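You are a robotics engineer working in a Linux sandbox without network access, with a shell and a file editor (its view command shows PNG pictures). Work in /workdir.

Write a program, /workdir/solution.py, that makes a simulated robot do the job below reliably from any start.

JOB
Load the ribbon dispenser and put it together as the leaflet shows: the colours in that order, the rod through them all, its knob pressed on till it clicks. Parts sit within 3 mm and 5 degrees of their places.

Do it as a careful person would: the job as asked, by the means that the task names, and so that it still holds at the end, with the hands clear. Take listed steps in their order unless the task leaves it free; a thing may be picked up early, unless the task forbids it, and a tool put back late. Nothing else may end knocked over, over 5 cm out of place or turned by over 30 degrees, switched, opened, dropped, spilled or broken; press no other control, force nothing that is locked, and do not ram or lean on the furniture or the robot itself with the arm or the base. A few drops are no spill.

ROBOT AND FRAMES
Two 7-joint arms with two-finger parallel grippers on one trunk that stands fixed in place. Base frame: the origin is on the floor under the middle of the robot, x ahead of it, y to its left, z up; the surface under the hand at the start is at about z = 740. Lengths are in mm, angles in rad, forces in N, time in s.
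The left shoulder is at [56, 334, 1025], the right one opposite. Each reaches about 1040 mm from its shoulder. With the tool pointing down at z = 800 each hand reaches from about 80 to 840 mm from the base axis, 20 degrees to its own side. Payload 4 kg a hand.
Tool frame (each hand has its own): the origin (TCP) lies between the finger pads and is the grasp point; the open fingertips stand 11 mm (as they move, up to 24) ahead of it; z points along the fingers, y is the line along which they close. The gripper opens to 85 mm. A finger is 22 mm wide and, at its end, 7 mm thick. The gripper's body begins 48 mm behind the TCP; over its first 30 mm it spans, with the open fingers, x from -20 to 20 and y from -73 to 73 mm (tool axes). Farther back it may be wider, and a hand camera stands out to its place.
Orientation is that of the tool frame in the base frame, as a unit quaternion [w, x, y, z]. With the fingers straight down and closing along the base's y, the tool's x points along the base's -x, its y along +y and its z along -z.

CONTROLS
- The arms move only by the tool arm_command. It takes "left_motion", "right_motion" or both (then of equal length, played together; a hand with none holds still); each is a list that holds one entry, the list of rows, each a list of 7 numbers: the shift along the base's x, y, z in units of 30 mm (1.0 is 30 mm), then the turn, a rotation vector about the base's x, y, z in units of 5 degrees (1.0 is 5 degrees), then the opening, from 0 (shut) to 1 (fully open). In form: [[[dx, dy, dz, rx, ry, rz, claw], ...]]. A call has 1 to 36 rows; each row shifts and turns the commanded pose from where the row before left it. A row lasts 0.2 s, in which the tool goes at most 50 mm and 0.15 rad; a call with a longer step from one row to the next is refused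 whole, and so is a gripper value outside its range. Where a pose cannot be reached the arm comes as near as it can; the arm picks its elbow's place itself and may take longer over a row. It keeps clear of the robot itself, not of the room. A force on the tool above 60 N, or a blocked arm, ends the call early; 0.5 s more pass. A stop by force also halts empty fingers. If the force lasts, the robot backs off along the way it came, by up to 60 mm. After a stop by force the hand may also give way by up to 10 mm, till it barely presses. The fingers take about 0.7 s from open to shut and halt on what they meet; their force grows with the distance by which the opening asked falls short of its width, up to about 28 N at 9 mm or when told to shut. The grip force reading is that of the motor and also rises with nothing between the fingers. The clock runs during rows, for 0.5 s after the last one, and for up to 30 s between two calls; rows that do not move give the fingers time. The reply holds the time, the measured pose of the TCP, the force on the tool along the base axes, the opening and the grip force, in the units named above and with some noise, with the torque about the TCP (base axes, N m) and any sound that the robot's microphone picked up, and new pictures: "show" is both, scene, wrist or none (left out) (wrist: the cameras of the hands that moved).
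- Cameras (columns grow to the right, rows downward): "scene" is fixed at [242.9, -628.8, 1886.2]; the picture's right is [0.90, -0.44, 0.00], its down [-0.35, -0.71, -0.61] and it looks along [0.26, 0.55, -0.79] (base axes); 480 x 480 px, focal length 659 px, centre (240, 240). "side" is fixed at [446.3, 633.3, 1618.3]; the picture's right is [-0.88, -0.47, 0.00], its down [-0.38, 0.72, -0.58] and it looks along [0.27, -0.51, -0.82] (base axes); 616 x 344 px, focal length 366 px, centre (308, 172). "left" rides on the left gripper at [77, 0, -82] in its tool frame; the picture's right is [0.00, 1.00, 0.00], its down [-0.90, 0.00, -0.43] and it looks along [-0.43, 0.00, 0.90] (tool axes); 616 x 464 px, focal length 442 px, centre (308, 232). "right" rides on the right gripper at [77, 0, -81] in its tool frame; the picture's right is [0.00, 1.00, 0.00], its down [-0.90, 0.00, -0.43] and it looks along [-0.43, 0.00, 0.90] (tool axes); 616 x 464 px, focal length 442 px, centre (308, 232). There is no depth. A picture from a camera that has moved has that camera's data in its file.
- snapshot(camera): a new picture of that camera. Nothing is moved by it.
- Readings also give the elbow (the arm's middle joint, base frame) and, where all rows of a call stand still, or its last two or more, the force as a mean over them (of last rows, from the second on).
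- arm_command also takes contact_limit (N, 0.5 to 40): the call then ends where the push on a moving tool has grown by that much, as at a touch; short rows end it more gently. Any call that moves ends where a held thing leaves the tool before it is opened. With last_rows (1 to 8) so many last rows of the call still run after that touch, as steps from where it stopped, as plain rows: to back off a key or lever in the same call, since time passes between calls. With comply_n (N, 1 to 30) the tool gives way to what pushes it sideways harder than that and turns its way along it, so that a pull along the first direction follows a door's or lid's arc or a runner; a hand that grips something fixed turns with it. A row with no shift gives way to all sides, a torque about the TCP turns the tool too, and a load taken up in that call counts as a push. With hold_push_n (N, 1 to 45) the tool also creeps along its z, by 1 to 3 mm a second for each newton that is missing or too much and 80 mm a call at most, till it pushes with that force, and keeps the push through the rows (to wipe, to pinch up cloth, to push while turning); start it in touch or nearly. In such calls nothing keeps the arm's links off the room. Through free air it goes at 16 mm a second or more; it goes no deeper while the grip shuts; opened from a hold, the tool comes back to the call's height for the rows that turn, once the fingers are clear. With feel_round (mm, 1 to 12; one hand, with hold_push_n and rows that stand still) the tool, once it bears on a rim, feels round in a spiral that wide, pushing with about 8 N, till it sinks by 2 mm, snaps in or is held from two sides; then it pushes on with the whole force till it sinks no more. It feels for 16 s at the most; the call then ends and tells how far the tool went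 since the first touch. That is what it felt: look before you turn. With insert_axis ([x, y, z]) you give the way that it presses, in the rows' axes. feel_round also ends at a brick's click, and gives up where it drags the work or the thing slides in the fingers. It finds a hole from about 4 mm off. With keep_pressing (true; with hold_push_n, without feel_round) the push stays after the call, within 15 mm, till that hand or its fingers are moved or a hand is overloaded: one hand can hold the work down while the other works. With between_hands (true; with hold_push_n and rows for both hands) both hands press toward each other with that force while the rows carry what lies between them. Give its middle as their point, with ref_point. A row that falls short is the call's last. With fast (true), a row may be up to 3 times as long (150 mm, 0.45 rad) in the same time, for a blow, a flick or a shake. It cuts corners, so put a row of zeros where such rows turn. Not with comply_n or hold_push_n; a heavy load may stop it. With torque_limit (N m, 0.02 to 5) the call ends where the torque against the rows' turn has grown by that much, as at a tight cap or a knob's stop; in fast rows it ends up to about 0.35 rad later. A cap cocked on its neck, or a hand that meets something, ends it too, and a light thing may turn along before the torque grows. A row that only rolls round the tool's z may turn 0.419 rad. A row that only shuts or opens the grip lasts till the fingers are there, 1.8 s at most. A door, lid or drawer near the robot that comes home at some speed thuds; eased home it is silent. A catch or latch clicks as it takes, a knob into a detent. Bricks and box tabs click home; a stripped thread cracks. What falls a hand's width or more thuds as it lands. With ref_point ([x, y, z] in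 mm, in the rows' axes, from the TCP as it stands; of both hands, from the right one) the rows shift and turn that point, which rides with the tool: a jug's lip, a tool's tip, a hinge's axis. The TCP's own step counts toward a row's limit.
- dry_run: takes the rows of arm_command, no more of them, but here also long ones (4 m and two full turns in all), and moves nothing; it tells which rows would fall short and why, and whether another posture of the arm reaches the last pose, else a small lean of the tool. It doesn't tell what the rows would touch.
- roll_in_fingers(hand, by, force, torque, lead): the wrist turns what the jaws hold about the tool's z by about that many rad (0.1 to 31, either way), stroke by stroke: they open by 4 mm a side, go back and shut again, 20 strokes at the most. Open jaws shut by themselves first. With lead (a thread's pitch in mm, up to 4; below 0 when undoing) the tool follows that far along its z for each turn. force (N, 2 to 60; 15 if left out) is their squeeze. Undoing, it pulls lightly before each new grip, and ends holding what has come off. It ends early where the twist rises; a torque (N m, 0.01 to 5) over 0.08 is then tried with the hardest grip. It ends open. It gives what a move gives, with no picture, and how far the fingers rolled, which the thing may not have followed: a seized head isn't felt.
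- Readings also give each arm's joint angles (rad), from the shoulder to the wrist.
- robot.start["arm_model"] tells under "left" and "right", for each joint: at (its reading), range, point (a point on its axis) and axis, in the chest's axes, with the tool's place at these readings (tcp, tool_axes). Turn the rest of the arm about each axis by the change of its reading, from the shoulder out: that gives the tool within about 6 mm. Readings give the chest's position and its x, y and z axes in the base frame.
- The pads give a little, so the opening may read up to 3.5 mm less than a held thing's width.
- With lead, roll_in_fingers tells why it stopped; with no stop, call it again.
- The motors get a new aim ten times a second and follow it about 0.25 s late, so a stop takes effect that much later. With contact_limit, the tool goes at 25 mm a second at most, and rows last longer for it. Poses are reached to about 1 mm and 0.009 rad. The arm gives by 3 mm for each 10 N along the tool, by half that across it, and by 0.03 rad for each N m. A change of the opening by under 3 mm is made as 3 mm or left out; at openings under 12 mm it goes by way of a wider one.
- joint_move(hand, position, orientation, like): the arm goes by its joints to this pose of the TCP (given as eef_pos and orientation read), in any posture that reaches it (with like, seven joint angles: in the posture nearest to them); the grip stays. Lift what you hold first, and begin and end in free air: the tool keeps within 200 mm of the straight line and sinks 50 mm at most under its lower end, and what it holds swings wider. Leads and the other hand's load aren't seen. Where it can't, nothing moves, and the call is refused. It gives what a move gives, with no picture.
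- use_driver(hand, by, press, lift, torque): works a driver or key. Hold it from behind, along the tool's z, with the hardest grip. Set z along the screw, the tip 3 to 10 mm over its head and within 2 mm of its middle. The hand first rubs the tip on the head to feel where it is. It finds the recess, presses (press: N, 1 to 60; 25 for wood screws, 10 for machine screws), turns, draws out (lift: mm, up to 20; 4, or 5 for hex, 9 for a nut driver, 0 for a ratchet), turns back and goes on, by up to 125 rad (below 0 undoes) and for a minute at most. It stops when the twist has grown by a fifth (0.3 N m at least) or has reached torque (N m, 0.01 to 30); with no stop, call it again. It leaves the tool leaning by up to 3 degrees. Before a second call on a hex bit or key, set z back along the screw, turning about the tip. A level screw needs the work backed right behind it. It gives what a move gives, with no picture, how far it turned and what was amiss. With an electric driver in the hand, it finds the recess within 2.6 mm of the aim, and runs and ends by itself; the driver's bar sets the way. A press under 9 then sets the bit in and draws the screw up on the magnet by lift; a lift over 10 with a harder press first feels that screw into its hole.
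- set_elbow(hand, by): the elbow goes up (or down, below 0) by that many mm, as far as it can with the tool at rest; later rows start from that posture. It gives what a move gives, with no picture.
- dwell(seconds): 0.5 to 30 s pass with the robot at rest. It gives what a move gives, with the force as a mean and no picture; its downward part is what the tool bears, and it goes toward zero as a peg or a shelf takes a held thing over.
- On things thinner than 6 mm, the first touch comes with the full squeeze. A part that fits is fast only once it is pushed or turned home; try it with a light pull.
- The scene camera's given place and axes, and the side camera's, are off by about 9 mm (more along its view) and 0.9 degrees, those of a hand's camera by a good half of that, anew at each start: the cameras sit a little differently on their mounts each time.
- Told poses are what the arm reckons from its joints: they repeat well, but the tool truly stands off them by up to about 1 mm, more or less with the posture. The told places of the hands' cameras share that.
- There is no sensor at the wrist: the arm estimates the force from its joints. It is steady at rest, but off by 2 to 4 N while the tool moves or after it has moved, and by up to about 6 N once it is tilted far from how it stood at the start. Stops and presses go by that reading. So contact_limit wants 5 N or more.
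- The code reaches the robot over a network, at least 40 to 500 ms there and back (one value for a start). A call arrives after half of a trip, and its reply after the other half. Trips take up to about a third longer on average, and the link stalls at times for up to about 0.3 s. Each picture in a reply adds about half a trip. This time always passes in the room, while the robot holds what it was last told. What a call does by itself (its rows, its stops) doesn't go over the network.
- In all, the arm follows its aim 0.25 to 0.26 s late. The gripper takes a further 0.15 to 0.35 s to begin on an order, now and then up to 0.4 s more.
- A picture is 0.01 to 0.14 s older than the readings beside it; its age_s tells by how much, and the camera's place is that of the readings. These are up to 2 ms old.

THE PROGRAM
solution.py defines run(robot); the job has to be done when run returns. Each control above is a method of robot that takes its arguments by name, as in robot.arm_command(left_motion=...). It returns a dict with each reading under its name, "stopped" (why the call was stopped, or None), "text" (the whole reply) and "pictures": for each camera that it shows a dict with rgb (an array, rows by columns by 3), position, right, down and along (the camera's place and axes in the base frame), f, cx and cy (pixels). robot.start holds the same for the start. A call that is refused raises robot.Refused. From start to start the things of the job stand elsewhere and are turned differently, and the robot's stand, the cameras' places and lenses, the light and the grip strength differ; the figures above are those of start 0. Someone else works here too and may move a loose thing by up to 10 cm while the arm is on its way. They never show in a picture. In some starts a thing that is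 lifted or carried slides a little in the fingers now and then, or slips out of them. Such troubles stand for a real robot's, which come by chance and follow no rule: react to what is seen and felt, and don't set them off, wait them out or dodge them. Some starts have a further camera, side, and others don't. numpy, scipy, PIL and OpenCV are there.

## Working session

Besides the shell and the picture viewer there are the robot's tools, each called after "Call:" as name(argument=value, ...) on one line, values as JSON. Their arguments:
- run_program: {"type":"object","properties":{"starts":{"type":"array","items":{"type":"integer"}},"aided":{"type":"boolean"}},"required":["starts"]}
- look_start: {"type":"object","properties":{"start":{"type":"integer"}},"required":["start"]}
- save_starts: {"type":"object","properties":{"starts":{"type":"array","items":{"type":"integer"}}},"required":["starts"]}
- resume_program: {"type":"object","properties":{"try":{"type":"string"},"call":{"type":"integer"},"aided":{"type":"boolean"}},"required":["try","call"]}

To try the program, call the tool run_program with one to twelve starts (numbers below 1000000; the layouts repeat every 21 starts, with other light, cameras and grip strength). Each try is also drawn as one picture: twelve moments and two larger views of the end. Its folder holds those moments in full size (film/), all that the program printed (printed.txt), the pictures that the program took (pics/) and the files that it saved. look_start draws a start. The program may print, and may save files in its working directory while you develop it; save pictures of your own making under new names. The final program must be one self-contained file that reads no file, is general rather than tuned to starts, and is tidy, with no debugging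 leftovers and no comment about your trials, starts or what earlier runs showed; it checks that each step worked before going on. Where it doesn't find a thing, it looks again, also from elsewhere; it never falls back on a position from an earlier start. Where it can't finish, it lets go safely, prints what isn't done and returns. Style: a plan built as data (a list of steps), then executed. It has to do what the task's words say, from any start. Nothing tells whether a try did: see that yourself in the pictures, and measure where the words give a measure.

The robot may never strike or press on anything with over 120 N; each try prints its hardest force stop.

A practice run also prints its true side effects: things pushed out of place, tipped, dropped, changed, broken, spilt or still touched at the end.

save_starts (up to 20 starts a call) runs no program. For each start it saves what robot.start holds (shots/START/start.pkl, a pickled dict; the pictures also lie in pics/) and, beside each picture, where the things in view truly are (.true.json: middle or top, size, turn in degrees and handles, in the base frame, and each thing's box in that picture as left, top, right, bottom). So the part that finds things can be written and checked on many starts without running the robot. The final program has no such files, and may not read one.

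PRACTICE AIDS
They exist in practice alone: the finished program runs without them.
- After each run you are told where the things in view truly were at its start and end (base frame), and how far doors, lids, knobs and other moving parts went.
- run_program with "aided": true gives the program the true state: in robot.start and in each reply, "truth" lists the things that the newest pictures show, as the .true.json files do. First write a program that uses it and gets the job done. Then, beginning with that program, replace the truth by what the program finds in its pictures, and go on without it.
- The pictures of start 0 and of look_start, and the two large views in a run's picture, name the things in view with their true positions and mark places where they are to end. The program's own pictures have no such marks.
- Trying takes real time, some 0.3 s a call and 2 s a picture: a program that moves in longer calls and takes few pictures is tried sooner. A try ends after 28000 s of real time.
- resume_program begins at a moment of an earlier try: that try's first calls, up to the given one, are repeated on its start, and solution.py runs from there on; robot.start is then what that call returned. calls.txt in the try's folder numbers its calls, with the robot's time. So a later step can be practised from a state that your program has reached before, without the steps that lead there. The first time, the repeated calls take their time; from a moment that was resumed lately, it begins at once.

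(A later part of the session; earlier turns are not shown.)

```bash
cd /workdir && wc -l src/*.py && cat src/f_job.py
```

```text
   83 src/a_geom.py
  218 src/b_shape.py
  248 src/c_vision.py
  146 src/d_hand.py
   50 src/e_parts.py
  384 src/f_job.py
   26 src/g_plan.py
 1155 total
# ---------------------------------------------------------------- the job

STATIONS = [np.array((x, y)) for x in (650, 420) for y in (-480, -260, 50, 350, 560)]   # between them they show the table
HOVER = 70
OVER_REELS = 58     # fingertips at a groove stay this high, clear of the reels


class Job:
    def __init__(self, robot):
        self.left, self.right = self.hands = Hand(robot, "left"), Hand(robot, "right")
        self.parts = parts = make_parts()
        self.frame = parts["frame"]
        self.reels = [part for part in parts.values() if part.hue is not None]
        self.on_board = [parts[name] for name in ("rod", "knob", "guide", "lid")]
        panel = parts["panel"]
        rack_load = [(self.reels[0].shape, stand) for stand in STANDS] + [(panel.shape, panel.home)]
        self.rack = Part(holder_shape(125, 109.6, rack_load), name="rack", rests=[SAME], width=27, opening=42,
                         grips=[aim((STANDS[1][0], 0, HOLDER_TOP + 2), 0, 0, 23.5)])
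        self.board = Part(holder_shape(130, 140, [(part.shape, part.home) for part in self.on_board]),
                          name="board", rests=[SAME])
        self.bench = self.rack_home = None

    # ---- looking

    def screens(self, *but):
        """The parts that may stand in the way of a look at these."""
        for part in self.parts.values():
            if part.seated and part not in but:
                part.pose = self.frame.pose @ part.seat
        return [part for part in self.parts.values() if part not in but and part.pose is not None
                and any(distance(part.pose, other.pose) < 300 for other in but)]

    def use(self, hand):
        """Give one hand the room to work."""
        for other in self.hands:
            if other is not hand and distance(other.tool, other.rest) > 20:
                other.travel(other.rest)
        return hand

    def other(self, hand):
        return self.left if hand is self.right else self.right

    def hand_near(self, spot):
        return self.use(self.left if spot[1] > 0 else self.right)

    def find(self, part, start, yaws, freedom):
        """Search for a thing, first around the start and then all over the table."""
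        for spot in [start, *sorted(STATIONS, key=lambda station: np.linalg.norm(station - start))]:
            view = self.hand_near(spot).look_at((*spot, TABLE), 420)
            poses = [flat(*spot, TABLE) @ flat(*tile, yaw) @ rest for tile, yaw, rest in product(grid(140, 140), yaws, part.rests)]
            if fit_best([view], part, search([view], part.shape, poses, grid(70, 4), 4), freedom, needed=0.55):
                return view
        raise Trouble(f"the {part.name} is nowhere to be seen")

    def see_frame(self, view):
        frame = self.frame
        frame.pose = flat(*frame.pose[:2, 3], TABLE, heading(frame.pose))
        return track([view], frame, RESTING, self.screens(frame))

    def need_frame(self, view):
        if not self.see_frame(view):
            raise Trouble("the frame is not where it was")

    def see_load(self, hand, views, freedom=HELD, needed=0.45):
        part = hand.load
        part.pose = hand.tool @ hand.hold
        fingers = Body(finger_solids(round(part.width)), hand.tool)
        if not track(views, part, freedom, [fingers, *self.screens(part)], span=12, swing=4, needed=needed):
            raise Trouble(f"the {part.name} is not in the fingers as it should be")
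        hand.note_hold()

    def watch(self, hand, eye=None):
        """Refit the frame and the part that is held near it."""
        view = (eye or hand).view()
        self.need_frame(view)
        self.see_load(hand, [view])

    def sight(self, hand, point):
        """Refit the frame and the held part from two places of the other hand's camera, around a point in the frame."""
        frame = self.frame
        views = [self.other(hand).look_at(place(frame.pose, point), 280, 0, lean) for lean in (44, -4)]
        self.need_frame(views[0])
        fit(views, {frame: slack(4, 0.01)}, self.screens(frame))
        self.see_load(hand, views, SIGHTED, 0.6)

    def check(self, part, view, freedom=LOOSE):
        """Make sure that the part sits in its place in the frame."""
        part.seated = False
        self.need_frame(view)
        part.pose, part.pivot = self.frame.pose @ part.seat, SAME
        found = track([view], part, freedom, self.screens(part), span=4, swing=2, needed=0.5)
        error = inv(self.frame.pose @ part.seat) @ part.pose
        turned = rotation(error) * [1, not part.round, 1]
        if not found or np.linalg.norm(error[:3, 3]) > 2.6 or np.linalg.norm(turned) > 4:
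            raise Trouble(f"the {part.name} does not sit in its place")
        part.seated = True

    # ---- handling

    def choose_grip(self, part, hands, grips):
        """The best hand, pose of the part and pose of the tool that are within reach."""
        spins = SPINS if part.round else [SAME]
        for spin, grip, hand in product(spins, grips, hands):
            tool = part.pose @ spin @ grip
            if hand.reaches(tool) and hand.reaches(shift(HOVER * Z) @ tool):
                return hand, spin, grip
        raise Trouble(f"the {part.name} is out of reach")

    def pick(self, part, hands, grips=None):
        """Look at the part from just above, grip it and give the hand that has it."""
        for hand in hands:
            if hand.load is part:
                return hand
        part.seated = False
        hand, spin, grip = self.choose_grip(part, hands, grips or part.grips)
        self.use(hand).travel(shift(HOVER * Z) @ part.pose @ spin @ grip, opening=part.opening)
        if not track([hand.view()], part, RESTING, self.screens(part)):
            raise Trouble(f"the {part.name} is not where it was")
        goal = part.pose @ spin @ grip
        near = shift(35 * unit(Z - goal[:3, 1] * goal[2, 1])) @ goal
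        hand.move(near)
        if hand.move(goal, pace=8, contact_limit=8):
            raise Trouble(f"the fingers ran into something at the {part.name}")
        part.pose = part.pose @ spin
        hand.take(part)
        return hand

    def carry(self, hand, goal, height):
        """Bring the held part to the goal, lifted so that its origin passes at the height."""
        back, pose = inv(hand.hold), hand.load.pose
        hand.move(raised(pose, height) @ back, pace=15)
        hand.move(raised(goal, height) @ back, goal @ back, pace=30)

    def line_up(self, hand, goal, point=None):
        """Hold the part at a pose in the frame, going by its own camera, or by the other one around the point."""
        for _ in range(3):
            if point is None:
                self.watch(hand)
            else:
                self.sight(hand, point)
            before = hand.aim
            hand.move(self.frame.pose @ goal @ inv(hand.hold), pace=10)
            if distance(before, hand.aim) < 5 and np.linalg.norm(rotation(inv(before) @ hand.aim)) < 1.5:
                return

    def put(self, hand, goal, pace=4):
        """Move the held part to the goal, or till it touches; gives what is left of the way."""
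        hand.move(goal @ inv(hand.hold), pace=pace, contact_limit=7)
        return distance(hand.load.pose, goal)

    def ease_in(self, hand, goal, eye=None):
        """Lower the held part to a pose in the frame.  Where it catches, sway it under a light push till it drops in.

        A long part that catches at one end tips in the fingers unfelt, so the eye looks at it.
        """
        part, frame = hand.load, self.frame
        ends = [side * INSIDE * Y for side in SIDES] if eye else [0 * Y]
        for size in (0, 3, 5, 7):
            self.put(hand, frame.pose @ goal)
            if size:
                pushed = shift(-Z) @ hand.aim
                ways = [side * size * axis for axis in frame.pose[:3, :2].T for side in (1, -1, 0)]
                hand.move(pushed, *[shift(way) @ pushed for way in ways], pace=1.5, pressing=True)
                self.put(hand, frame.pose @ goal)
            if eye:
                self.watch(hand, eye)
            if np.max(place(inv(frame.pose @ goal) @ part.pose, ends)[:, 2]) < 3:
                return
        hand.move(shift(30 * Z) @ hand.aim, pace=8)
        raise Trouble(f"the {part.name} caught on the way down")

    def leave(self, hand):
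        hand.release()
        hand.move(shift(HOVER * Z) @ hand.aim)

    # ---- the steps

    def ready_hand(self, hand):
        hand.unwind()
        view = hand.look_at((450, 200 * hand.side, TABLE), 420)
        seat_camera(view)
        hand.mount_error = view.mount_error
        hand.travel(hand.rest)

    def survey(self):
        yaws = steps(42, 2)
        self.find(self.board, np.array((680, -270)), yaws, RESTING)
        self.board.shape = holder_shape(130, 140)
        view = self.find(self.rack, np.array((670, 350)), yaws, RESTING)
        self.rack.shape = holder_shape(125, 109.6)
        for part in [*self.on_board, self.parts["panel"]]:
            part.pose = (self.board if part in self.on_board else self.rack).pose @ shift(part.home)
        reels = [Body(self.reels[0].shape, self.rack.pose @ shift(stand)) for stand in STANDS]
        hues = np.nan_to_num([ribbon_hue(view, reel, reels) for reel in reels], nan=170)
        gaps = abs((hues - np.array([[reel.hue] for reel in self.reels]) + 180) % 360 - 180)
        for reel, stand in zip(self.reels, linear_sum_assignment(gaps ** 2)[1]):
            reel.pose = reels[stand].pose
        self.find(self.frame, np.array((680, 50)), steps(60, 2), RESTING)
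        self.rack_home = self.rack.pose
        rack_corners = place(self.rack.pose, [(125 * side, -110, 0) for side in SIDES])
        self.bench = flat(min(500, self.board.pose[0, 3] - 210), min(0, rack_corners[:, 1].min() - 160), TABLE)

    def fetch_frame(self):
        hand = self.pick(self.frame, self.hands)
        self.carry(hand, shift(8 * Z) @ self.bench, TABLE + 30)
        self.put(hand, shift(-3 * Z) @ self.bench)
        self.leave(hand)
        self.use(self.left)
        if not self.see_frame(self.left.look_at(place(self.bench, 40 * Z), 260)) or distance(self.frame.pose, self.bench) > 10:
            raise Trouble("the frame is not on the mat")

    def load_reel(self, reel):
        hand = self.pick(reel, [self.left])
        above = shift(52 * Z) @ reel.seat
        self.carry(hand, self.frame.pose @ above, TABLE + PEG_TOP + REEL_RADIUS + 8)
        self.line_up(hand, above)
        self.ease_in(hand, shift(Z) @ reel.seat)
        self.leave(hand)
        self.check(reel, hand.view())

    def thread_rod(self):
        rod = self.parts["rod"]
        hand = self.pick(rod, [self.right])
        outside = shift(-(ROD_LENGTH + 22) * Y) @ rod.seat
        start = self.frame.pose @ outside
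        self.carry(hand, shift(rod.pose[0, 3] - start[0, 3], 0, 16) @ start, TABLE + 56)
        self.carry(hand, start, TABLE + 56)
        self.line_up(hand, outside, (0, -HALF_LENGTH, AXLE))
        self.brace(self.left, (0, HALF_LENGTH, AXLE + 22))
        through = all(map(self.feed_rod, (ROD_LENGTH + 4, 215, 125, 33))) and self.enter_far_wall()
        if through:
            self.feed_rod(-3)
            self.leave(hand)
        else:
            hand.move(shift((start - rod.pose)[:3, 3]) @ hand.aim, pace=8)
        self.stand_off(self.left)
        if not through:
            raise Trouble("the rod caught on its way through")
        self.check(rod, self.left.look_at(place(self.frame.pose, AXLE * Z), 290), ON_AXLE)

    def feed_rod(self, out):
        """Slide the held rod on till so much of it is left outside; tells whether it got there."""
        hand, at_wall = self.right, (0, min(out, ROD_LENGTH), 0)
        way = place(self.frame.pose @ shift(0, -out, -0.4) @ hand.load.seat, at_wall) - place(hand.load.pose, at_wall)
        return not hand.move(shift(way) @ hand.aim, pace=4, contact_limit=8)

    def enter_far_wall(self):
        """Try for the far hole, with the rod's tip straight ahead and then a little to each side."""
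        hand, hold = self.right, self.right.hold
        for axis in (0 * X, *Shape.spokes(Y, 6), *(1.8 * Shape.spokes(Y, 5))):
            hand.hold = hold @ turn(axis, 0.5)
            hand.move(self.frame.pose @ shift(-33 * Y) @ hand.load.seat @ inv(hand.hold), pace=4)
            if self.feed_rod(13):
                return True
        return False

    def brace(self, hand, point, lean=-12, depth=17):
        """Set the side of the shut fingers against a point at the hand's own end of the frame."""
        goal = self.frame.pose @ aim(point, 90 * hand.side, lean, depth, -14)
        hand.travel(shift(20 * hand.side * self.frame.pose[:3, 1]) @ goal, opening=0)
        hand.move(goal, pace=5, contact_limit=10)

    def stand_off(self, hand):
        hand.move(shift(15 * hand.side * self.frame.pose[:3, 1]) @ hand.aim, pressing=True)
        hand.move(shift(HOVER * Z) @ hand.aim)

    def pass_knob(self):
        """The right hand lays the knob on the mat, where the left one reaches it."""
        knob = self.parts["knob"]
        hand = self.pick(knob, [self.right])
        spot = self.frame.pose @ shift(-HALF_DEPTH - 60, -10, 11) @ turn(Y, rotation(knob.pose)[1])
        self.carry(hand, shift(12 * Z) @ spot, TABLE + 110)
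        self.see_load(hand, [hand.view()])
        self.put(hand, shift(-1.5 * Z) @ spot)
        hand.move(opening=knob.width + 4, pause=5, pressing=True)
        self.leave(hand)
        knob.pose = flat(*knob.pose[:2, 3], TABLE + 11, heading(knob.pose))
        if not track([hand.view()], knob, RESTING, span=25):
            raise Trouble("the knob is not on the mat")

    def press_knob(self):
        knob, frame = self.parts["knob"], self.frame
        hand = self.pick(knob, [self.left], [aim((0, 10, 0), 90, -16, 19, -8)])
        self.carry(hand, frame.pose @ shift(0, 10, 95) @ knob.seat, TABLE + 135)
        self.watch(hand)
        hand.move(*[frame.pose @ shift(0, 20, z) @ knob.seat @ inv(hand.hold) for z in (30, 0.5)], pace=12)
        self.brace(self.right, (0, -HALF_LENGTH - 20, AXLE))
        clicked = False
        if self.slip_knob_on():
            clicked = self.squeeze()
            hand.release()
            if not clicked:
                self.stand_off(hand)
                self.brace(hand, (0, HALF_LENGTH + 22, AXLE), 0, 5)
                clicked = self.squeeze()
        for each in self.hands:
            self.stand_off(each)
        if not clicked:
            raise Trouble("the knob did not click")
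        self.check(knob, hand.look_at(place(frame.pose, (0, HALF_LENGTH, AXLE)), 240), ON_AXLE)

    def slip_knob_on(self):
        hand, seat = self.left, self.frame.pose @ self.left.load.seat
        for x, z in ((0, 0.5), (0, 3), (0, -2), (2.5, 0.5), (-2.5, 0.5)):
            hand.move(seat @ shift(x, 18, z) @ inv(hand.hold), pace=4)
            if self.put(hand, seat @ shift(x, 1, z), pace=3) < 3.5:
                return True
        return False

    def close_hands(self, ways):
        """Move both hands at once, each toward the other by its way."""
        moves = {hand: -way * hand.side * self.frame.pose[:3, 1] for hand, way in zip(self.hands, ways)}
        count = int(np.abs(ways).max() // 2) + 1
        rows = {f"{hand.name}_motion": [[[*move / count / 30, 0, 0, 0, 0]] * count + [[0] * 7] * 2] for hand, move in moves.items()}
        reply = self.left.robot.arm_command(**rows, show="none")
        for hand, move in moves.items():
            hand.reply = reply
            hand.aim = hand.tool if reply["stopped"] else shift(move) @ hand.aim
        return reply

    def squeeze(self):
        """Press the rod and its knob together between the hands, harder and harder; tells whether it clicked."""
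        along, clicked, gap = self.frame.pose[:3, 1], False, np.inf
        for _ in range(22):
            reply = self.close_hands((2, 2))
            clicked = any(sound in reply["text"] for sound in ("snap", "click"))
            push, last, gap = self.left.read("wrist_force") @ along, gap, distance(self.left.tool, self.right.tool)
            if clicked or reply["stopped"] or push > 44 or (push > 12 and last - gap > 3):
                break
        self.close_hands([hand.side * (hand.aim - hand.tool)[:3, 3] @ along for hand in self.hands])
        return clicked

    def slot_plate(self, plate, hand):
        self.pick(plate, [hand])
        eye, over = self.other(hand), shift((WALL_TOP - FLOOR) * Z) @ plate.seat
        self.carry(hand, self.frame.pose @ shift(15 * Z) @ over, TABLE + PEG_TOP + 12)
        self.line_up(hand, shift(15 * Z) @ over, (plate.seat[0, 3], 150 * eye.side, WALL_TOP))
        self.ease_in(hand, shift(-7 * Z) @ over, eye)
        tips = place(plate.seat @ inv(hand.hold), 25 * Z)[2]
        self.put(hand, self.frame.pose @ shift(max(OVER_REELS - tips, 1) * Z) @ plate.seat)
        hand.move(opening=12, pause=5, pressing=True)
        hand.forget_load()
        hand.move(shift(HOVER * Z) @ hand.aim, pace=15)
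        self.check(plate, eye.view(), IN_GROOVES)

    def slide_rack(self, goal):
        """Draw the rack over the table by one of its empty stands."""
        rack, panel = self.rack, self.parts["panel"]
        hand = self.pick(rack, [self.left])
        before = rack.pose
        hand.move(shift((goal - before)[:3, 3] * [1, 1, 0]) @ hand.aim, pace=8)
        self.leave(hand)
        if not track([hand.look_at(rack.pose[:3, 3], 380)], rack, RESTING) or distance(rack.pose, goal) > 12:
            raise Trouble("the rack did not follow the hand")
        rack.pose = flat(*rack.pose[:2, 3], TABLE, heading(rack.pose))
        if not panel.seated:
            panel.pose = rack.pose @ shift(panel.home)

    def draw_rack_near(self):
        panel = self.parts["panel"]
        for way in range(0, 200, 10):
            if self.left.reaches(shift(-way, 0, HOVER) @ panel.pose @ panel.grips[0]):
                return way and self.slide_rack(shift(-(way + 8) * X) @ self.rack.pose)

    def put_rack_back(self):
        if distance(self.rack.pose, self.rack_home) > 8:
            self.slide_rack(self.rack_home)

    def put_lid_on(self):
        lid = self.parts["lid"]
        hand = self.pick(lid, [self.right])
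        above = shift(20 * Z) @ lid.seat
        self.carry(hand, self.frame.pose @ above, TABLE + PEG_TOP + 20)
        hand.view()
        self.line_up(hand, above, (0, 170, WALL_TOP))
        self.ease_in(hand, lid.seat, self.left)
        self.leave(hand)
        self.check(lid, self.left.view())

    def finish(self):
        for hand in self.hands:
            hand.travel(hand.rest)
```

```bash
cd /workdir && cat src/d_hand.py src/e_parts.py src/g_plan.py
```

```text
# ---------------------------------------------------------------- the hands

UPRIGHT = np.diag([1.0, -1, -1, 1])         # fingers straight down, camera on the far side
PADS = shift(0, 0, 12) @ turn(X, 90)        # what is held can slide and turn only in this plane
UPPER_ARM, FOREARM, WRIST, REACH = 420.8, 314.4, 310, 712
CLEAR = TABLE + 130                         # an empty hand at this height passes over the work


class Trouble(Exception):
    """A step did not go as meant."""


def aim(point, yaw=0, lean=0, depth=0, aside=0):
    """The tool's pose with the point at (aside, 0, depth) in its own axes; a lean raises the camera."""
    return shift(point) @ turn(Z, yaw) @ turn(Y, -lean) @ UPRIGHT @ shift(-aside, 0, -depth)


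def raised(pose, height):
    return shift(0, 0, max(0, height - pose[2, 3])) @ pose


class Hand:
    def __init__(self, robot, name):
        self.robot, self.name, self.reply = robot, name, robot.start
        self.side = 1 if name == "left" else -1
        self.shoulder = np.add(robot.start["chest position"], (60, 330 * self.side, 0))
        self.rest = aim((430, 350 * self.side, 1020))
        self.aim, self.claw = self.rest, 85     # the pose and the opening last asked for
        self.bias = np.zeros(3)                 # from the arm's own reading to the place told for its camera
        self.mount_error = np.zeros(6)
        self.load = self.hold = None            # the part in the fingers, and its pose in the tool's axes

    def read(self, what):
        return np.asarray(self.reply[f"{self.name}_{what}"], float)

    @property
    def tool(self):
        pose = shift(self.read("eef_pos") + self.bias)
        pose[:3, :3] = Rotation.from_quat(np.roll(self.read("orientation"), -1)).as_matrix()
        return pose

    def to_wrist(self, pose):
        return place(pose, -WRIST * Z) - self.shoulder

    def reaches(self, pose):
        return 220 < np.linalg.norm(self.to_wrist(pose)) < REACH and abs(heading(pose @ UPRIGHT)) < 140

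    def unwind(self):
        """Go to the rest pose, elbow up and the wrist's roll in the middle of its range."""
        x, y, z = wrist = self.to_wrist(self.rest)
        span, bearing = np.linalg.norm(wrist), np.arctan2(y, x)
        elbow = np.pi - np.arccos((UPPER_ARM ** 2 + FOREARM ** 2 - span ** 2) / (2 * UPPER_ARM * FOREARM))
        lift = np.arccos(z / span) - np.arccos((UPPER_ARM ** 2 + span ** 2 - FOREARM ** 2) / (2 * UPPER_ARM * span))
        like = np.array([-self.side * bearing, lift, 0, elbow, 0, np.pi - lift - elbow, self.side * bearing])
        quaternion = np.roll(Rotation.from_matrix(self.rest[:3, :3]).as_quat(), 1)
        self.reply = self.robot.joint_move(hand=self.name, position=self.rest[:3, 3].tolist(),
                                           orientation=quaternion.tolist(), like=like.tolist())

    def path(self, start, goal, pace):
        """Poses on the straight way, which never rolls the wrist through its stop or leaves the arm's reach."""
        first, last = (heading(pose @ UPRIGHT) for pose in (start, goal))
        upright = turn(Z, -first) @ shift(-start[:3, 3]) @ start
        tilt = rotation(turn(Z, -last) @ goal @ inv(upright))
        count = int(max(distance(start, goal) / pace, (np.linalg.norm(tilt) + abs(last - first)) / (pace / 6))) + 1
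        reach = max(REACH + 10, *(np.linalg.norm(self.to_wrist(pose)) for pose in (start, goal)))
        for share in np.arange(1, count) / count:
            spot = (1 - share) * start[:3, 3] + share * goal[:3, 3]
            pose = flat(*spot, first + share * (last - first)) @ turn(tilt, share) @ upright
            wrist = self.to_wrist(pose)
            yield shift(unit(wrist * [1, 1, 0]) * min(0, reach - np.linalg.norm(wrist))) @ pose
        yield goal

    def move(self, *goals, opening=None, pace=42, pause=0, pressing=False, **options):
        """Go through the goals, the pace being mm a row.  Tells whether a touch ended the way early."""
        self.claw = self.claw if opening is None else opening
        poses = [self.aim]
        for goal in goals:
            poses += self.path(poses[-1], goal, pace)
        rows = [np.r_[(b - a)[:3, 3] / 30, rotation(b @ inv(a)) / 5, self.claw / 85].tolist()
                for a, b in pairwise(poses + poses[-1:] * pause)]
        for first in range(0, len(rows), 36):
            motion = {f"{self.name}_motion": [rows[first:first + 36]]}
            self.reply = self.robot.arm_command(**motion, show="none", **options)
            if self.reply["stopped"]:
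                break
        stopped = self.reply["stopped"]
        self.aim = self.tool if stopped else poses[-1] if pressing else self.within_play(poses[-1])
        if self.load:
            self.load.pose = self.tool @ self.hold
            if self.read("opening") < self.load.width - 3:
                raise Trouble(f"the {self.forget_load().name} slipped out of the fingers")
        if not (options or pressing) and distance(self.tool, poses[-1]) > 8:
            raise Trouble(f"the {self.name} arm was held up: {stopped or 'out of reach'}")
        return bool(stopped)

    def within_play(self, pose):
        """The pose, brought as near to the measured one as the arm follows its aim."""
        tool = self.tool
        return (shift(tool[:3, 3] + np.clip((pose - tool)[:3, 3], -0.8, 0.8))
                @ turn(np.clip(rotation(pose @ inv(tool)), -0.33, 0.33), 1) @ shift(-tool[:3, 3]) @ tool)

    def travel(self, goal, height=CLEAR, **options):
        """Go up to the height, across, and down to the goal."""
        self.move(raised(self.aim, height), raised(goal, height), goal, **options)

    def grip(self, opening):
        self.move(opening=opening, pause=1, pressing=True)

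    def take(self, part):
        """Shut the fingers on a part and make sure that they have it."""
        self.grip(0)
        if abs(self.read("opening") - part.width) > 2.5:
            self.grip(part.opening)
            raise Trouble(f"the fingers missed the {part.name}")
        self.load = part
        self.note_hold()

    def note_hold(self):
        self.hold = inv(self.tool) @ self.load.pose
        self.load.pivot = inv(self.hold) @ PADS

    def forget_load(self):
        part, self.load = self.load, None
        part.pivot = inv(part.pose) @ shift(part.pose[:3, 3])
        return part

    def release(self):
        self.grip(self.forget_load().opening)

    def view(self):
        picture = self.robot.snapshot(camera=self.name)["pictures"][self.name]
        view = View(picture, self.read("opening"), self.mount_error)
        change = (view.tool - self.tool)[:3, 3]
        self.bias, self.aim = self.bias + change, shift(change) @ self.aim
        return view

    def look_at(self, point, span, yaw=0, lean=25):
        """A view of the point from the span away, with the lean changed as far as the reach calls for."""
        aside, _, depth = place(MOUNT, (0, -0.08 * span, span))
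        poses = [raised(aim(point, yaw, lean + more, depth, aside), CLEAR) for more in sorted(steps(44, 4), key=abs)]
        if not any(map(self.reaches, poses)):
            raise Trouble(f"the {self.name} camera cannot get there")
        self.travel(next(filter(self.reaches, poses)), opening=85)
        return self.view()


# ---------------------------------------------------------------- the parts

HUES = {"red": 4, "orange": 33, "yellow": 50, "green": 112, "blue": 220, "purple": 280}  # the leaflet's order, from the left
STANDS = [np.array((x, y, 37.3)) for x in (-75.3, 17) for y in (-65, 0, 65)]             # the reels' places on their rack
SPINS = [turn(Y, -angle) for angle in range(0, 40, 4)]                                   # about a round part's axis


@dataclass(eq=False)
class Part(Body):
    name: str = ""
    home: np.ndarray = None                         # its place on its holder
    seat: np.ndarray = None                         # its place in the frame
    rests: list = field(default_factory=list)       # the ways it can lie on a flat top
    grips: list = field(default_factory=list)       # poses of the tool in its axes, the best first
    width: float = 0                                # between the pads
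    opening: float = 0                              # on the way to it
    round: bool = False                             # turning it about its y axis changes nothing
    hue: float = None
    seated: bool = False


def make_reel(colour, pocket):
    return Part(reel_shape(), name=f"{colour} reel", hue=HUES[colour], seat=shift(0, PITCH * (2.5 - pocket), AXLE + 1),
                rests=[shift(0, 0, REEL_RADIUS), shift(0, 0, 9.2) @ turn(X, 90)], round=True,
                grips=[aim((0, 0, 0), 90, 0, 8)], width=57.4, opening=70)


def make_parts():
    lying = shift(0, 0, 2) @ turn(Y, 90)
    parts = [
        Part(frame_shape(), name="frame", rests=[SAME], width=14.4, opening=25,
             grips=[aim((0, 0, 15 + 8 * np.sin(np.radians(lean))), 0, lean, 24) for lean in range(4, 40, 4)]),
        *[make_reel(colour, pocket) for pocket, colour in enumerate(HUES)],
        Part(rod_shape(), name="rod", home=np.array((-54.5, -111, 24.5)), seat=shift(0, -HALF_LENGTH, AXLE),
             rests=[shift(0, 0, 11) @ turn(X, -1.5)], round=True,
             grips=[aim((0, -10, 0), -90, -35, 16, -4)], width=21.6, opening=38),
        Part(knob_shape(), name="knob", home=np.array((-105.3, -10.3, 19)), seat=shift(0, HALF_LENGTH + 1, AXLE),
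             rests=[shift(0, 0, 11), turn(X, 90), shift(0, 0, 20) @ turn(X, -90)], round=True,
             grips=[aim((0, 10, 0), yaw, 0, 18) for yaw in (90, -90)], width=21.6, opening=36),
        Part(plate_shape(GUIDE_HEIGHT, 8), name="guide", home=np.array((-5, 0, 8.3)), seat=shift(-GROOVE, 0, FLOOR),
             rests=[SAME, lying], width=4, opening=20,
             grips=[aim((0, y, GUIDE_HEIGHT - 14), -90, 0, 25) for y in (0, -PITCH, PITCH)]),
        Part(plate_shape(PANEL_HEIGHT), name="panel", home=np.array((99.3, 0, 8)), seat=shift(GROOVE, 0, FLOOR),
             rests=[SAME, lying], width=4, opening=20, grips=[aim((0, 0, PANEL_HEIGHT - 16), 90, 0, 25)]),
        Part(lid_shape(), name="lid", home=np.array((77.7, 0, 20)), seat=shift(0, 0, WALL_TOP), rests=[SAME],
             grips=[aim((0, 0, 22.5), 0, lean, 12) for lean in range(8, 44, 4)], width=21.6, opening=40),
    ]
    return {part.name: part for part in parts}


# ---------------------------------------------------------------- the plan

def make_plan(job):
    """What to do, in order: a name, the method that does and checks it, and its arguments."""
    return [
        ("ready the right hand", job.ready_hand, job.right),
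        ("ready the left hand", job.ready_hand, job.left),
        ("find the parts", job.survey),
        ("stand the frame on the mat", job.fetch_frame),
        *[(f"load the {reel.name}", job.load_reel, reel) for reel in job.reels],
        ("thread the rod", job.thread_rod),
        ("pass the knob to the left hand", job.pass_knob),
        ("press the knob on", job.press_knob),
        ("slot in the guide", job.slot_plate, job.parts["guide"], job.right),
        ("draw the rack within reach", job.draw_rack_near),
        ("slot in the back panel", job.slot_plate, job.parts["panel"], job.left),
        ("put the rack back", job.put_rack_back),
        ("put the lid on", job.put_lid_on),
        ("take the hands clear", job.finish),
    ]


def run(robot):
    job = Job(robot)
    for name, action, *arguments in make_plan(job):
        action(*arguments)
```

```bash
cd /workdir && cat src/a_geom.py src/b_shape.py
```

```text
"""Load the ribbon dispenser and put it together as its leaflet shows.

Every part is found by fitting its edges to the hand cameras' pictures.  The job is a
list of steps (see make_plan); each one is done, checked by eye and, if need be, repeated.
Lengths are in mm, angles in degrees unless said otherwise, poses are 4 x 4 matrices.
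"""
from dataclasses import dataclass, field
from functools import cache
from itertools import pairwise, product

import cv2
import numpy as np
from scipy.optimize import linear_sum_assignment
from scipy.spatial.transform import Rotation

# ---------------------------------------------------------------- poses

X, Y, Z = np.eye(3)
SAME = np.eye(4)
SIDES = (1, -1)
TABLE = 740.0


def shift(*offset):
    pose = np.eye(4)
    pose[:3, 3] = np.ravel(offset)
    return pose


def nudge(six):
    """The pose of a shift (mm) and a rotation vector (rad)."""
    pose = shift(six[:3])
    pose[:3, :3] = Rotation.from_rotvec(six[3:]).as_matrix()
    return pose


def turn(axis, degrees):
    return nudge(np.r_[0, 0, 0, np.radians(degrees) * axis])


def flat(x, y, z, yaw=0):
    return shift(x, y, z) @ turn(Z, yaw)


def inv(pose):
    return np.linalg.inv(pose)


def about(pivot, motion):
    """A motion that is given in the pivot's axes."""
    return pivot @ motion @ inv(pivot)


def place(pose, points):
    return np.asarray(points, float) @ pose[:3, :3].T + pose[:3, 3]


def unit(vectors):
    return vectors / np.maximum(np.linalg.norm(vectors, axis=-1, keepdims=True), 1e-9)


def heading(pose):
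    """How far the pose's y axis is turned about the vertical."""
    return np.degrees(np.arctan2(-pose[0, 1], pose[1, 1]))


def rotation(pose):
    return np.degrees(Rotation.from_matrix(pose[:3, :3]).as_rotvec())


def distance(pose, other):
    return np.linalg.norm(pose[:3, 3] - other[:3, 3])


def steps(half_range, step):
    return np.arange(-(half_range // step), half_range // step + 1) * step


def grid(half_range, step, axes=(X, Y)):
    ticks = [steps(half_range, step)] * len(axes)
    return np.stack(np.meshgrid(*ticks), -1).reshape(-1, len(axes)) @ np.array(axes)


# ---------------------------------------------------------------- shapes
# A part's x points to the dispenser's back, its y to the left, its z up.

class Shape:
    """The edges that a camera sees of a thing, and the convex solids that hide what is behind."""

    def __init__(self, spacing=2.5):
        self.spacing = spacing
        self.edges = []     # points, their directions, their lighter sides (zero if not known)
        self.tubes = []     # points on the axis, the axis, the radii there, the taper
        self.solids = []    # outward normals and their distances

    def shares(self, length):
        count = max(2, round(length / self.spacing))
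        return (np.arange(count)[:, None] + 0.5) / count

    @staticmethod
    def spokes(axis, count):
        angles = (np.arange(count)[:, None] + 0.5) * 2 * np.pi / count
        return np.cos(angles) * X + np.sin(angles) * np.cross(axis, X)

    def line(self, *corners, lighter=0):
        for a, b in pairwise(np.array(corners, float)):
            points = a + self.shares(np.linalg.norm(b - a)) * (b - a)
            self.edges.append((points, 0 * points + unit(b - a), 0 * points + lighter))

    def ring(self, centre, axis, radius, outward=0, lighter=0):
        spokes = self.spokes(axis, max(12, round(2 * np.pi * radius / self.spacing)))
        self.edges.append((centre + radius * spokes, np.cross(axis, spokes), outward * spokes + lighter))

    def block(self, a, b):
        self.solids.append((np.vstack([np.eye(3), -np.eye(3)]), np.r_[np.maximum(a, b), -np.minimum(a, b)]))

    def drum(self, a, b, radius):
        axis = unit(np.subtract(b, a))
        spokes = self.spokes(axis, 24)
        self.solids.append((np.vstack([spokes, axis, -axis]), np.r_[spokes @ a + 0.99 * radius, axis @ b, -axis @ a]))

    def lathe(self, axis, profile, origin=(0, 0, 0), rims=True):
        """A turned solid, given by pairs of a distance along the axis and a radius."""
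        for (a, from_radius), (b, to_radius) in pairwise(profile):
            if b > a:
                self.drum(origin + a * axis, origin + b * axis, min(from_radius, to_radius))
            if b > a + 3:
                shares, growth = self.shares(b - a), to_radius - from_radius
                self.tubes.append((origin + (a + shares * (b - a)) * axis, axis, from_radius + shares * growth, growth / (b - a)))
        for at, radius in profile * rims:
            self.ring(origin + at * axis, axis, radius)

    def include(self, other, at):
        self.edges += [(points + at, *rest) for points, *rest in other.edges]
        self.tubes += [(centres + at, *rest) for centres, *rest in other.tubes]
        self.solids += [(normals, limits + normals @ at) for normals, limits in other.solids]

    def outline(self, eye):
        """Edge points, their directions and their lighter sides, as seen from the eye."""
        pieces = list(self.edges)
        for centres, axis, radii, taper in self.tubes:
            to_eye = eye - centres[0]
            along = to_eye @ axis
            to_eye -= along * axis
            sine = (radii[0, 0] + taper * along) / np.linalg.norm(to_eye)
            for side in SIDES * int(abs(sine) < 1):
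                spoke = sine * unit(to_eye) + side * np.sqrt(1 - sine ** 2) * np.cross(axis, unit(to_eye))
                pieces.append((centres + radii * spoke, 0 * centres + axis + taper * spoke, 0 * centres))
        return [np.vstack(column) for column in zip(*pieces)]

    def hides(self, points, eye):
        hidden = np.zeros(len(points), bool)
        for normals, limits in self.solids:
            rate = (eye - points) @ normals.T + 1e-9
            crossing = (limits - 0.2 - points @ normals.T) / rate
            enters = np.where(rate < 0, crossing, 0).max(1, initial=0)
            leaves = np.where(rate > 0, crossing, 1).min(1, initial=1)
            hidden |= enters < leaves
        return hidden


def fingertip(opening):
    """How far the fingertips stand ahead of the TCP."""
    return np.interp(opening, [0, 9, 25, 38, 51, 68, 85], [25, 24.7, 23.5, 22, 19.9, 16.3, 11.7])


@cache
def finger_solids(opening):
    shape, inner, tip = Shape(), opening / 2, fingertip(opening)
    for side in SIDES:
        for width, near, far, short in ((11.5, -0.5, 7, 1), (13.5, 6, 14.5, 9), (19.5, 6, 46, 32)):
            shape.block((-width, side * (inner + near), -60), (width, side * (inner + far), tip - short))
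    return shape


@cache
def open_finger_edges():
    shape = Shape(1.2)
    for side in SIDES:
        pad, seam, back = side * 42.45, side * 43.8, side * 48.9
        shape.line((11.8, seam, 7), (11.8, seam, -23), lighter=side * Y)
        shape.line((11.8, back, -3), (11.8, back, -23), lighter=-side * Y)
        for z in (8, -25.6):
            shape.line((11.8, seam, z), (11.8, back, z), lighter=Z)
        shape.line((6, pad, 11.7), (-6, pad, 11.7), lighter=Z)
        shape.line((-10.2, pad, 6), (-10.2, pad, -14), lighter=-X)
    return shape


HALF_DEPTH, HALF_LENGTH, INSIDE = 46, 114, 102      # the frame's outer sizes and its walls' inner faces
FLOOR, AXLE, WALL_TOP, PEG_TOP = 11, 40, 77, 84     # heights in the frame
GROOVE, PEG, PITCH = 37, 108, 34                    # middles of the grooves and the pegs; from pocket to pocket
PLATE_END, GUIDE_HEIGHT, PANEL_HEIGHT = 106.5, 35.7, 65.3
REEL_RADIUS, ROD_LENGTH, HOLDER_TOP = 28.7, 241, 8


def frame_shape():
    shape, near, far = Shape(), GROOVE - 2.5, GROOVE + 2.5
    shape.block((-HALF_DEPTH, -HALF_LENGTH, 0), (HALF_DEPTH, HALF_LENGTH, FLOOR))
    for end in SIDES:
        inner, peg, outer, face = end * INSIDE, end * PEG, end * HALF_LENGTH, end * HALF_DEPTH
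        shape.line((face, -INSIDE, FLOOR), (face, INSIDE, FLOOR))
        shape.line((face, -HALF_LENGTH, 0), (face, HALF_LENGTH, 0))
        shape.block((-near, inner, 0), (near, outer, WALL_TOP))
        shape.block((-HALF_DEPTH, peg, 0), (HALF_DEPTH, outer, WALL_TOP))
        shape.line((-near, inner, WALL_TOP), (near, inner, WALL_TOP))
        shape.lathe(Z, [(WALL_TOP, 2.9), (PEG_TOP - 2, 2.9)], (0, peg, 0), rims=False)
        shape.ring((0, peg, WALL_TOP), Z, 2.9, outward=1)
        for z in (0, WALL_TOP):
            shape.line((-HALF_DEPTH, outer, z), (HALF_DEPTH, outer, z))
        for y in (inner, outer):
            shape.ring((0, y, AXLE), Y, 5.15, outward=1)
        for side in SIDES:
            x, a, b = side * HALF_DEPTH, side * near, side * far
            shape.block((b, inner, 0), (x, outer, WALL_TOP))
            shape.line((x, outer, 0), (x, outer, WALL_TOP), (x, inner, WALL_TOP), (x, inner, FLOOR))
            shape.line((x, inner, WALL_TOP), (b, inner, WALL_TOP))
            shape.line((a, peg, WALL_TOP), (a, inner, WALL_TOP), (a, inner, FLOOR), lighter=-side * X)
            shape.line((b, peg, WALL_TOP), (b, inner, WALL_TOP), (b, inner, FLOOR), lighter=side * X)
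            shape.line((a, peg, WALL_TOP), (b, peg, WALL_TOP), lighter=end * Y)
    for y in steps(INSIDE, PITCH):
        shape.block((-26.7, max(y - 7, -INSIDE), 0), (26.7, min(y + 7, INSIDE), 28.5))
        for side in SIDES:
            if abs(y + 7 * side) < INSIDE:
                shape.line((-25, y + 7 * side, 28.5), (25, y + 7 * side, 28.5), lighter=-side * Y)
            if abs(y) < INSIDE:
                shape.line((26.7 * side, y - 5, 28.5), (26.7 * side, y + 5, 28.5))
    return shape


def reel_shape():
    shape = Shape()
    shape.lathe(Y, [(-7.5, 27.5), (7.5, 27.5)], rims=False)
    for side in SIDES:
        inner, outer = 7.5 * side * Y, 9.15 * side * Y
        shape.drum(inner, outer, REEL_RADIUS)
        shape.ring(outer, Y, REEL_RADIUS)
        for radius in (27.5, REEL_RADIUS):
            shape.ring(inner, Y, radius, lighter=side * Y)
        for radius, outward in ((23.7, 1), (12.8, -1), (7.5, 1)):
            shape.ring(outer, Y, radius, outward)
    return shape


def rod_shape():
    """Its origin is the shoulder of the head."""
    shape = Shape(2)
    shape.lathe(Y, [(-20, 9), (-18, 11), (-2, 11)])
    shape.lathe(Y, [(-2, 11), (0, 9), (0, 4.6), (ROD_LENGTH - 6, 4.6), (ROD_LENGTH, 1.4)], rims=False)
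    shape.ring(ROD_LENGTH * Y, Y, 1.4)
    return shape


def knob_shape():
    """Its origin is the mouth of the hole."""
    shape = Shape(1.5)
    shape.lathe(Y, [(0, 10.6), (18, 10.6), (20, 8.8)])
    shape.ring(0 * Y, Y, 4.6, outward=1)
    return shape


def plate_shape(height, notch=0):
    shape, low = Shape(), height - notch
    shape.block((-2, -PLATE_END, 0), (2, PLATE_END, low))
    cuts = [PITCH * (k - 2.5) + side * 9 for k in range(6 if notch else 0) for side in (-1, 1)]
    corners = []
    for a, b in np.reshape([-PLATE_END, *cuts, PLATE_END], (-1, 2)):
        shape.block((-2, a, 0), (2, b, height))
        corners += [(a, low), (a, height), (b, height), (b, low)]
        for y in (a, b):
            shape.line((-2, y, height), (2, y, height))
    corners = [(-PLATE_END, 0), *corners[1:-1], (PLATE_END, 0), (-PLATE_END, 0)]
    for side in SIDES:
        shape.line(*[(2 * side, y, z) for y, z in corners])
        shape.line((-2, side * PLATE_END, 0), (2, side * PLATE_END, 0))
    return shape


def lid_shape():
    shape = Shape(2)
    shape.line(*[(a * HALF_DEPTH, b * 114.4, 2.8) for a, b in ((1, 1), (1, -1), (-1, -1), (-1, 1), (1, 1))])
    shape.lathe(Z, [(3, 7), (19, 7)], rims=False)
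    shape.lathe(Z, [(19.5, 11), (25.5, 11)])
    for end in SIDES:
        shape.ring((0, end * PEG, 2.8), Z, 3.4)
    return shape


def holder_shape(half_depth, half_length, load=()):
    """A slab, with the shapes that stand on it."""
    shape = Shape(4)
    shape.block((-half_depth, -half_length, 0), (half_depth, half_length, 7.3))
    for side, z in product(SIDES, (0, 7.3)):
        x, y = side * half_depth, side * half_length
        shape.line((x, -half_length, z), (x, half_length, z), lighter=side * X)
        shape.line((-half_depth, y, z), (half_depth, y, z), lighter=side * Y)
    for other, at in load:
        shape.include(other, at)
    return shape
```

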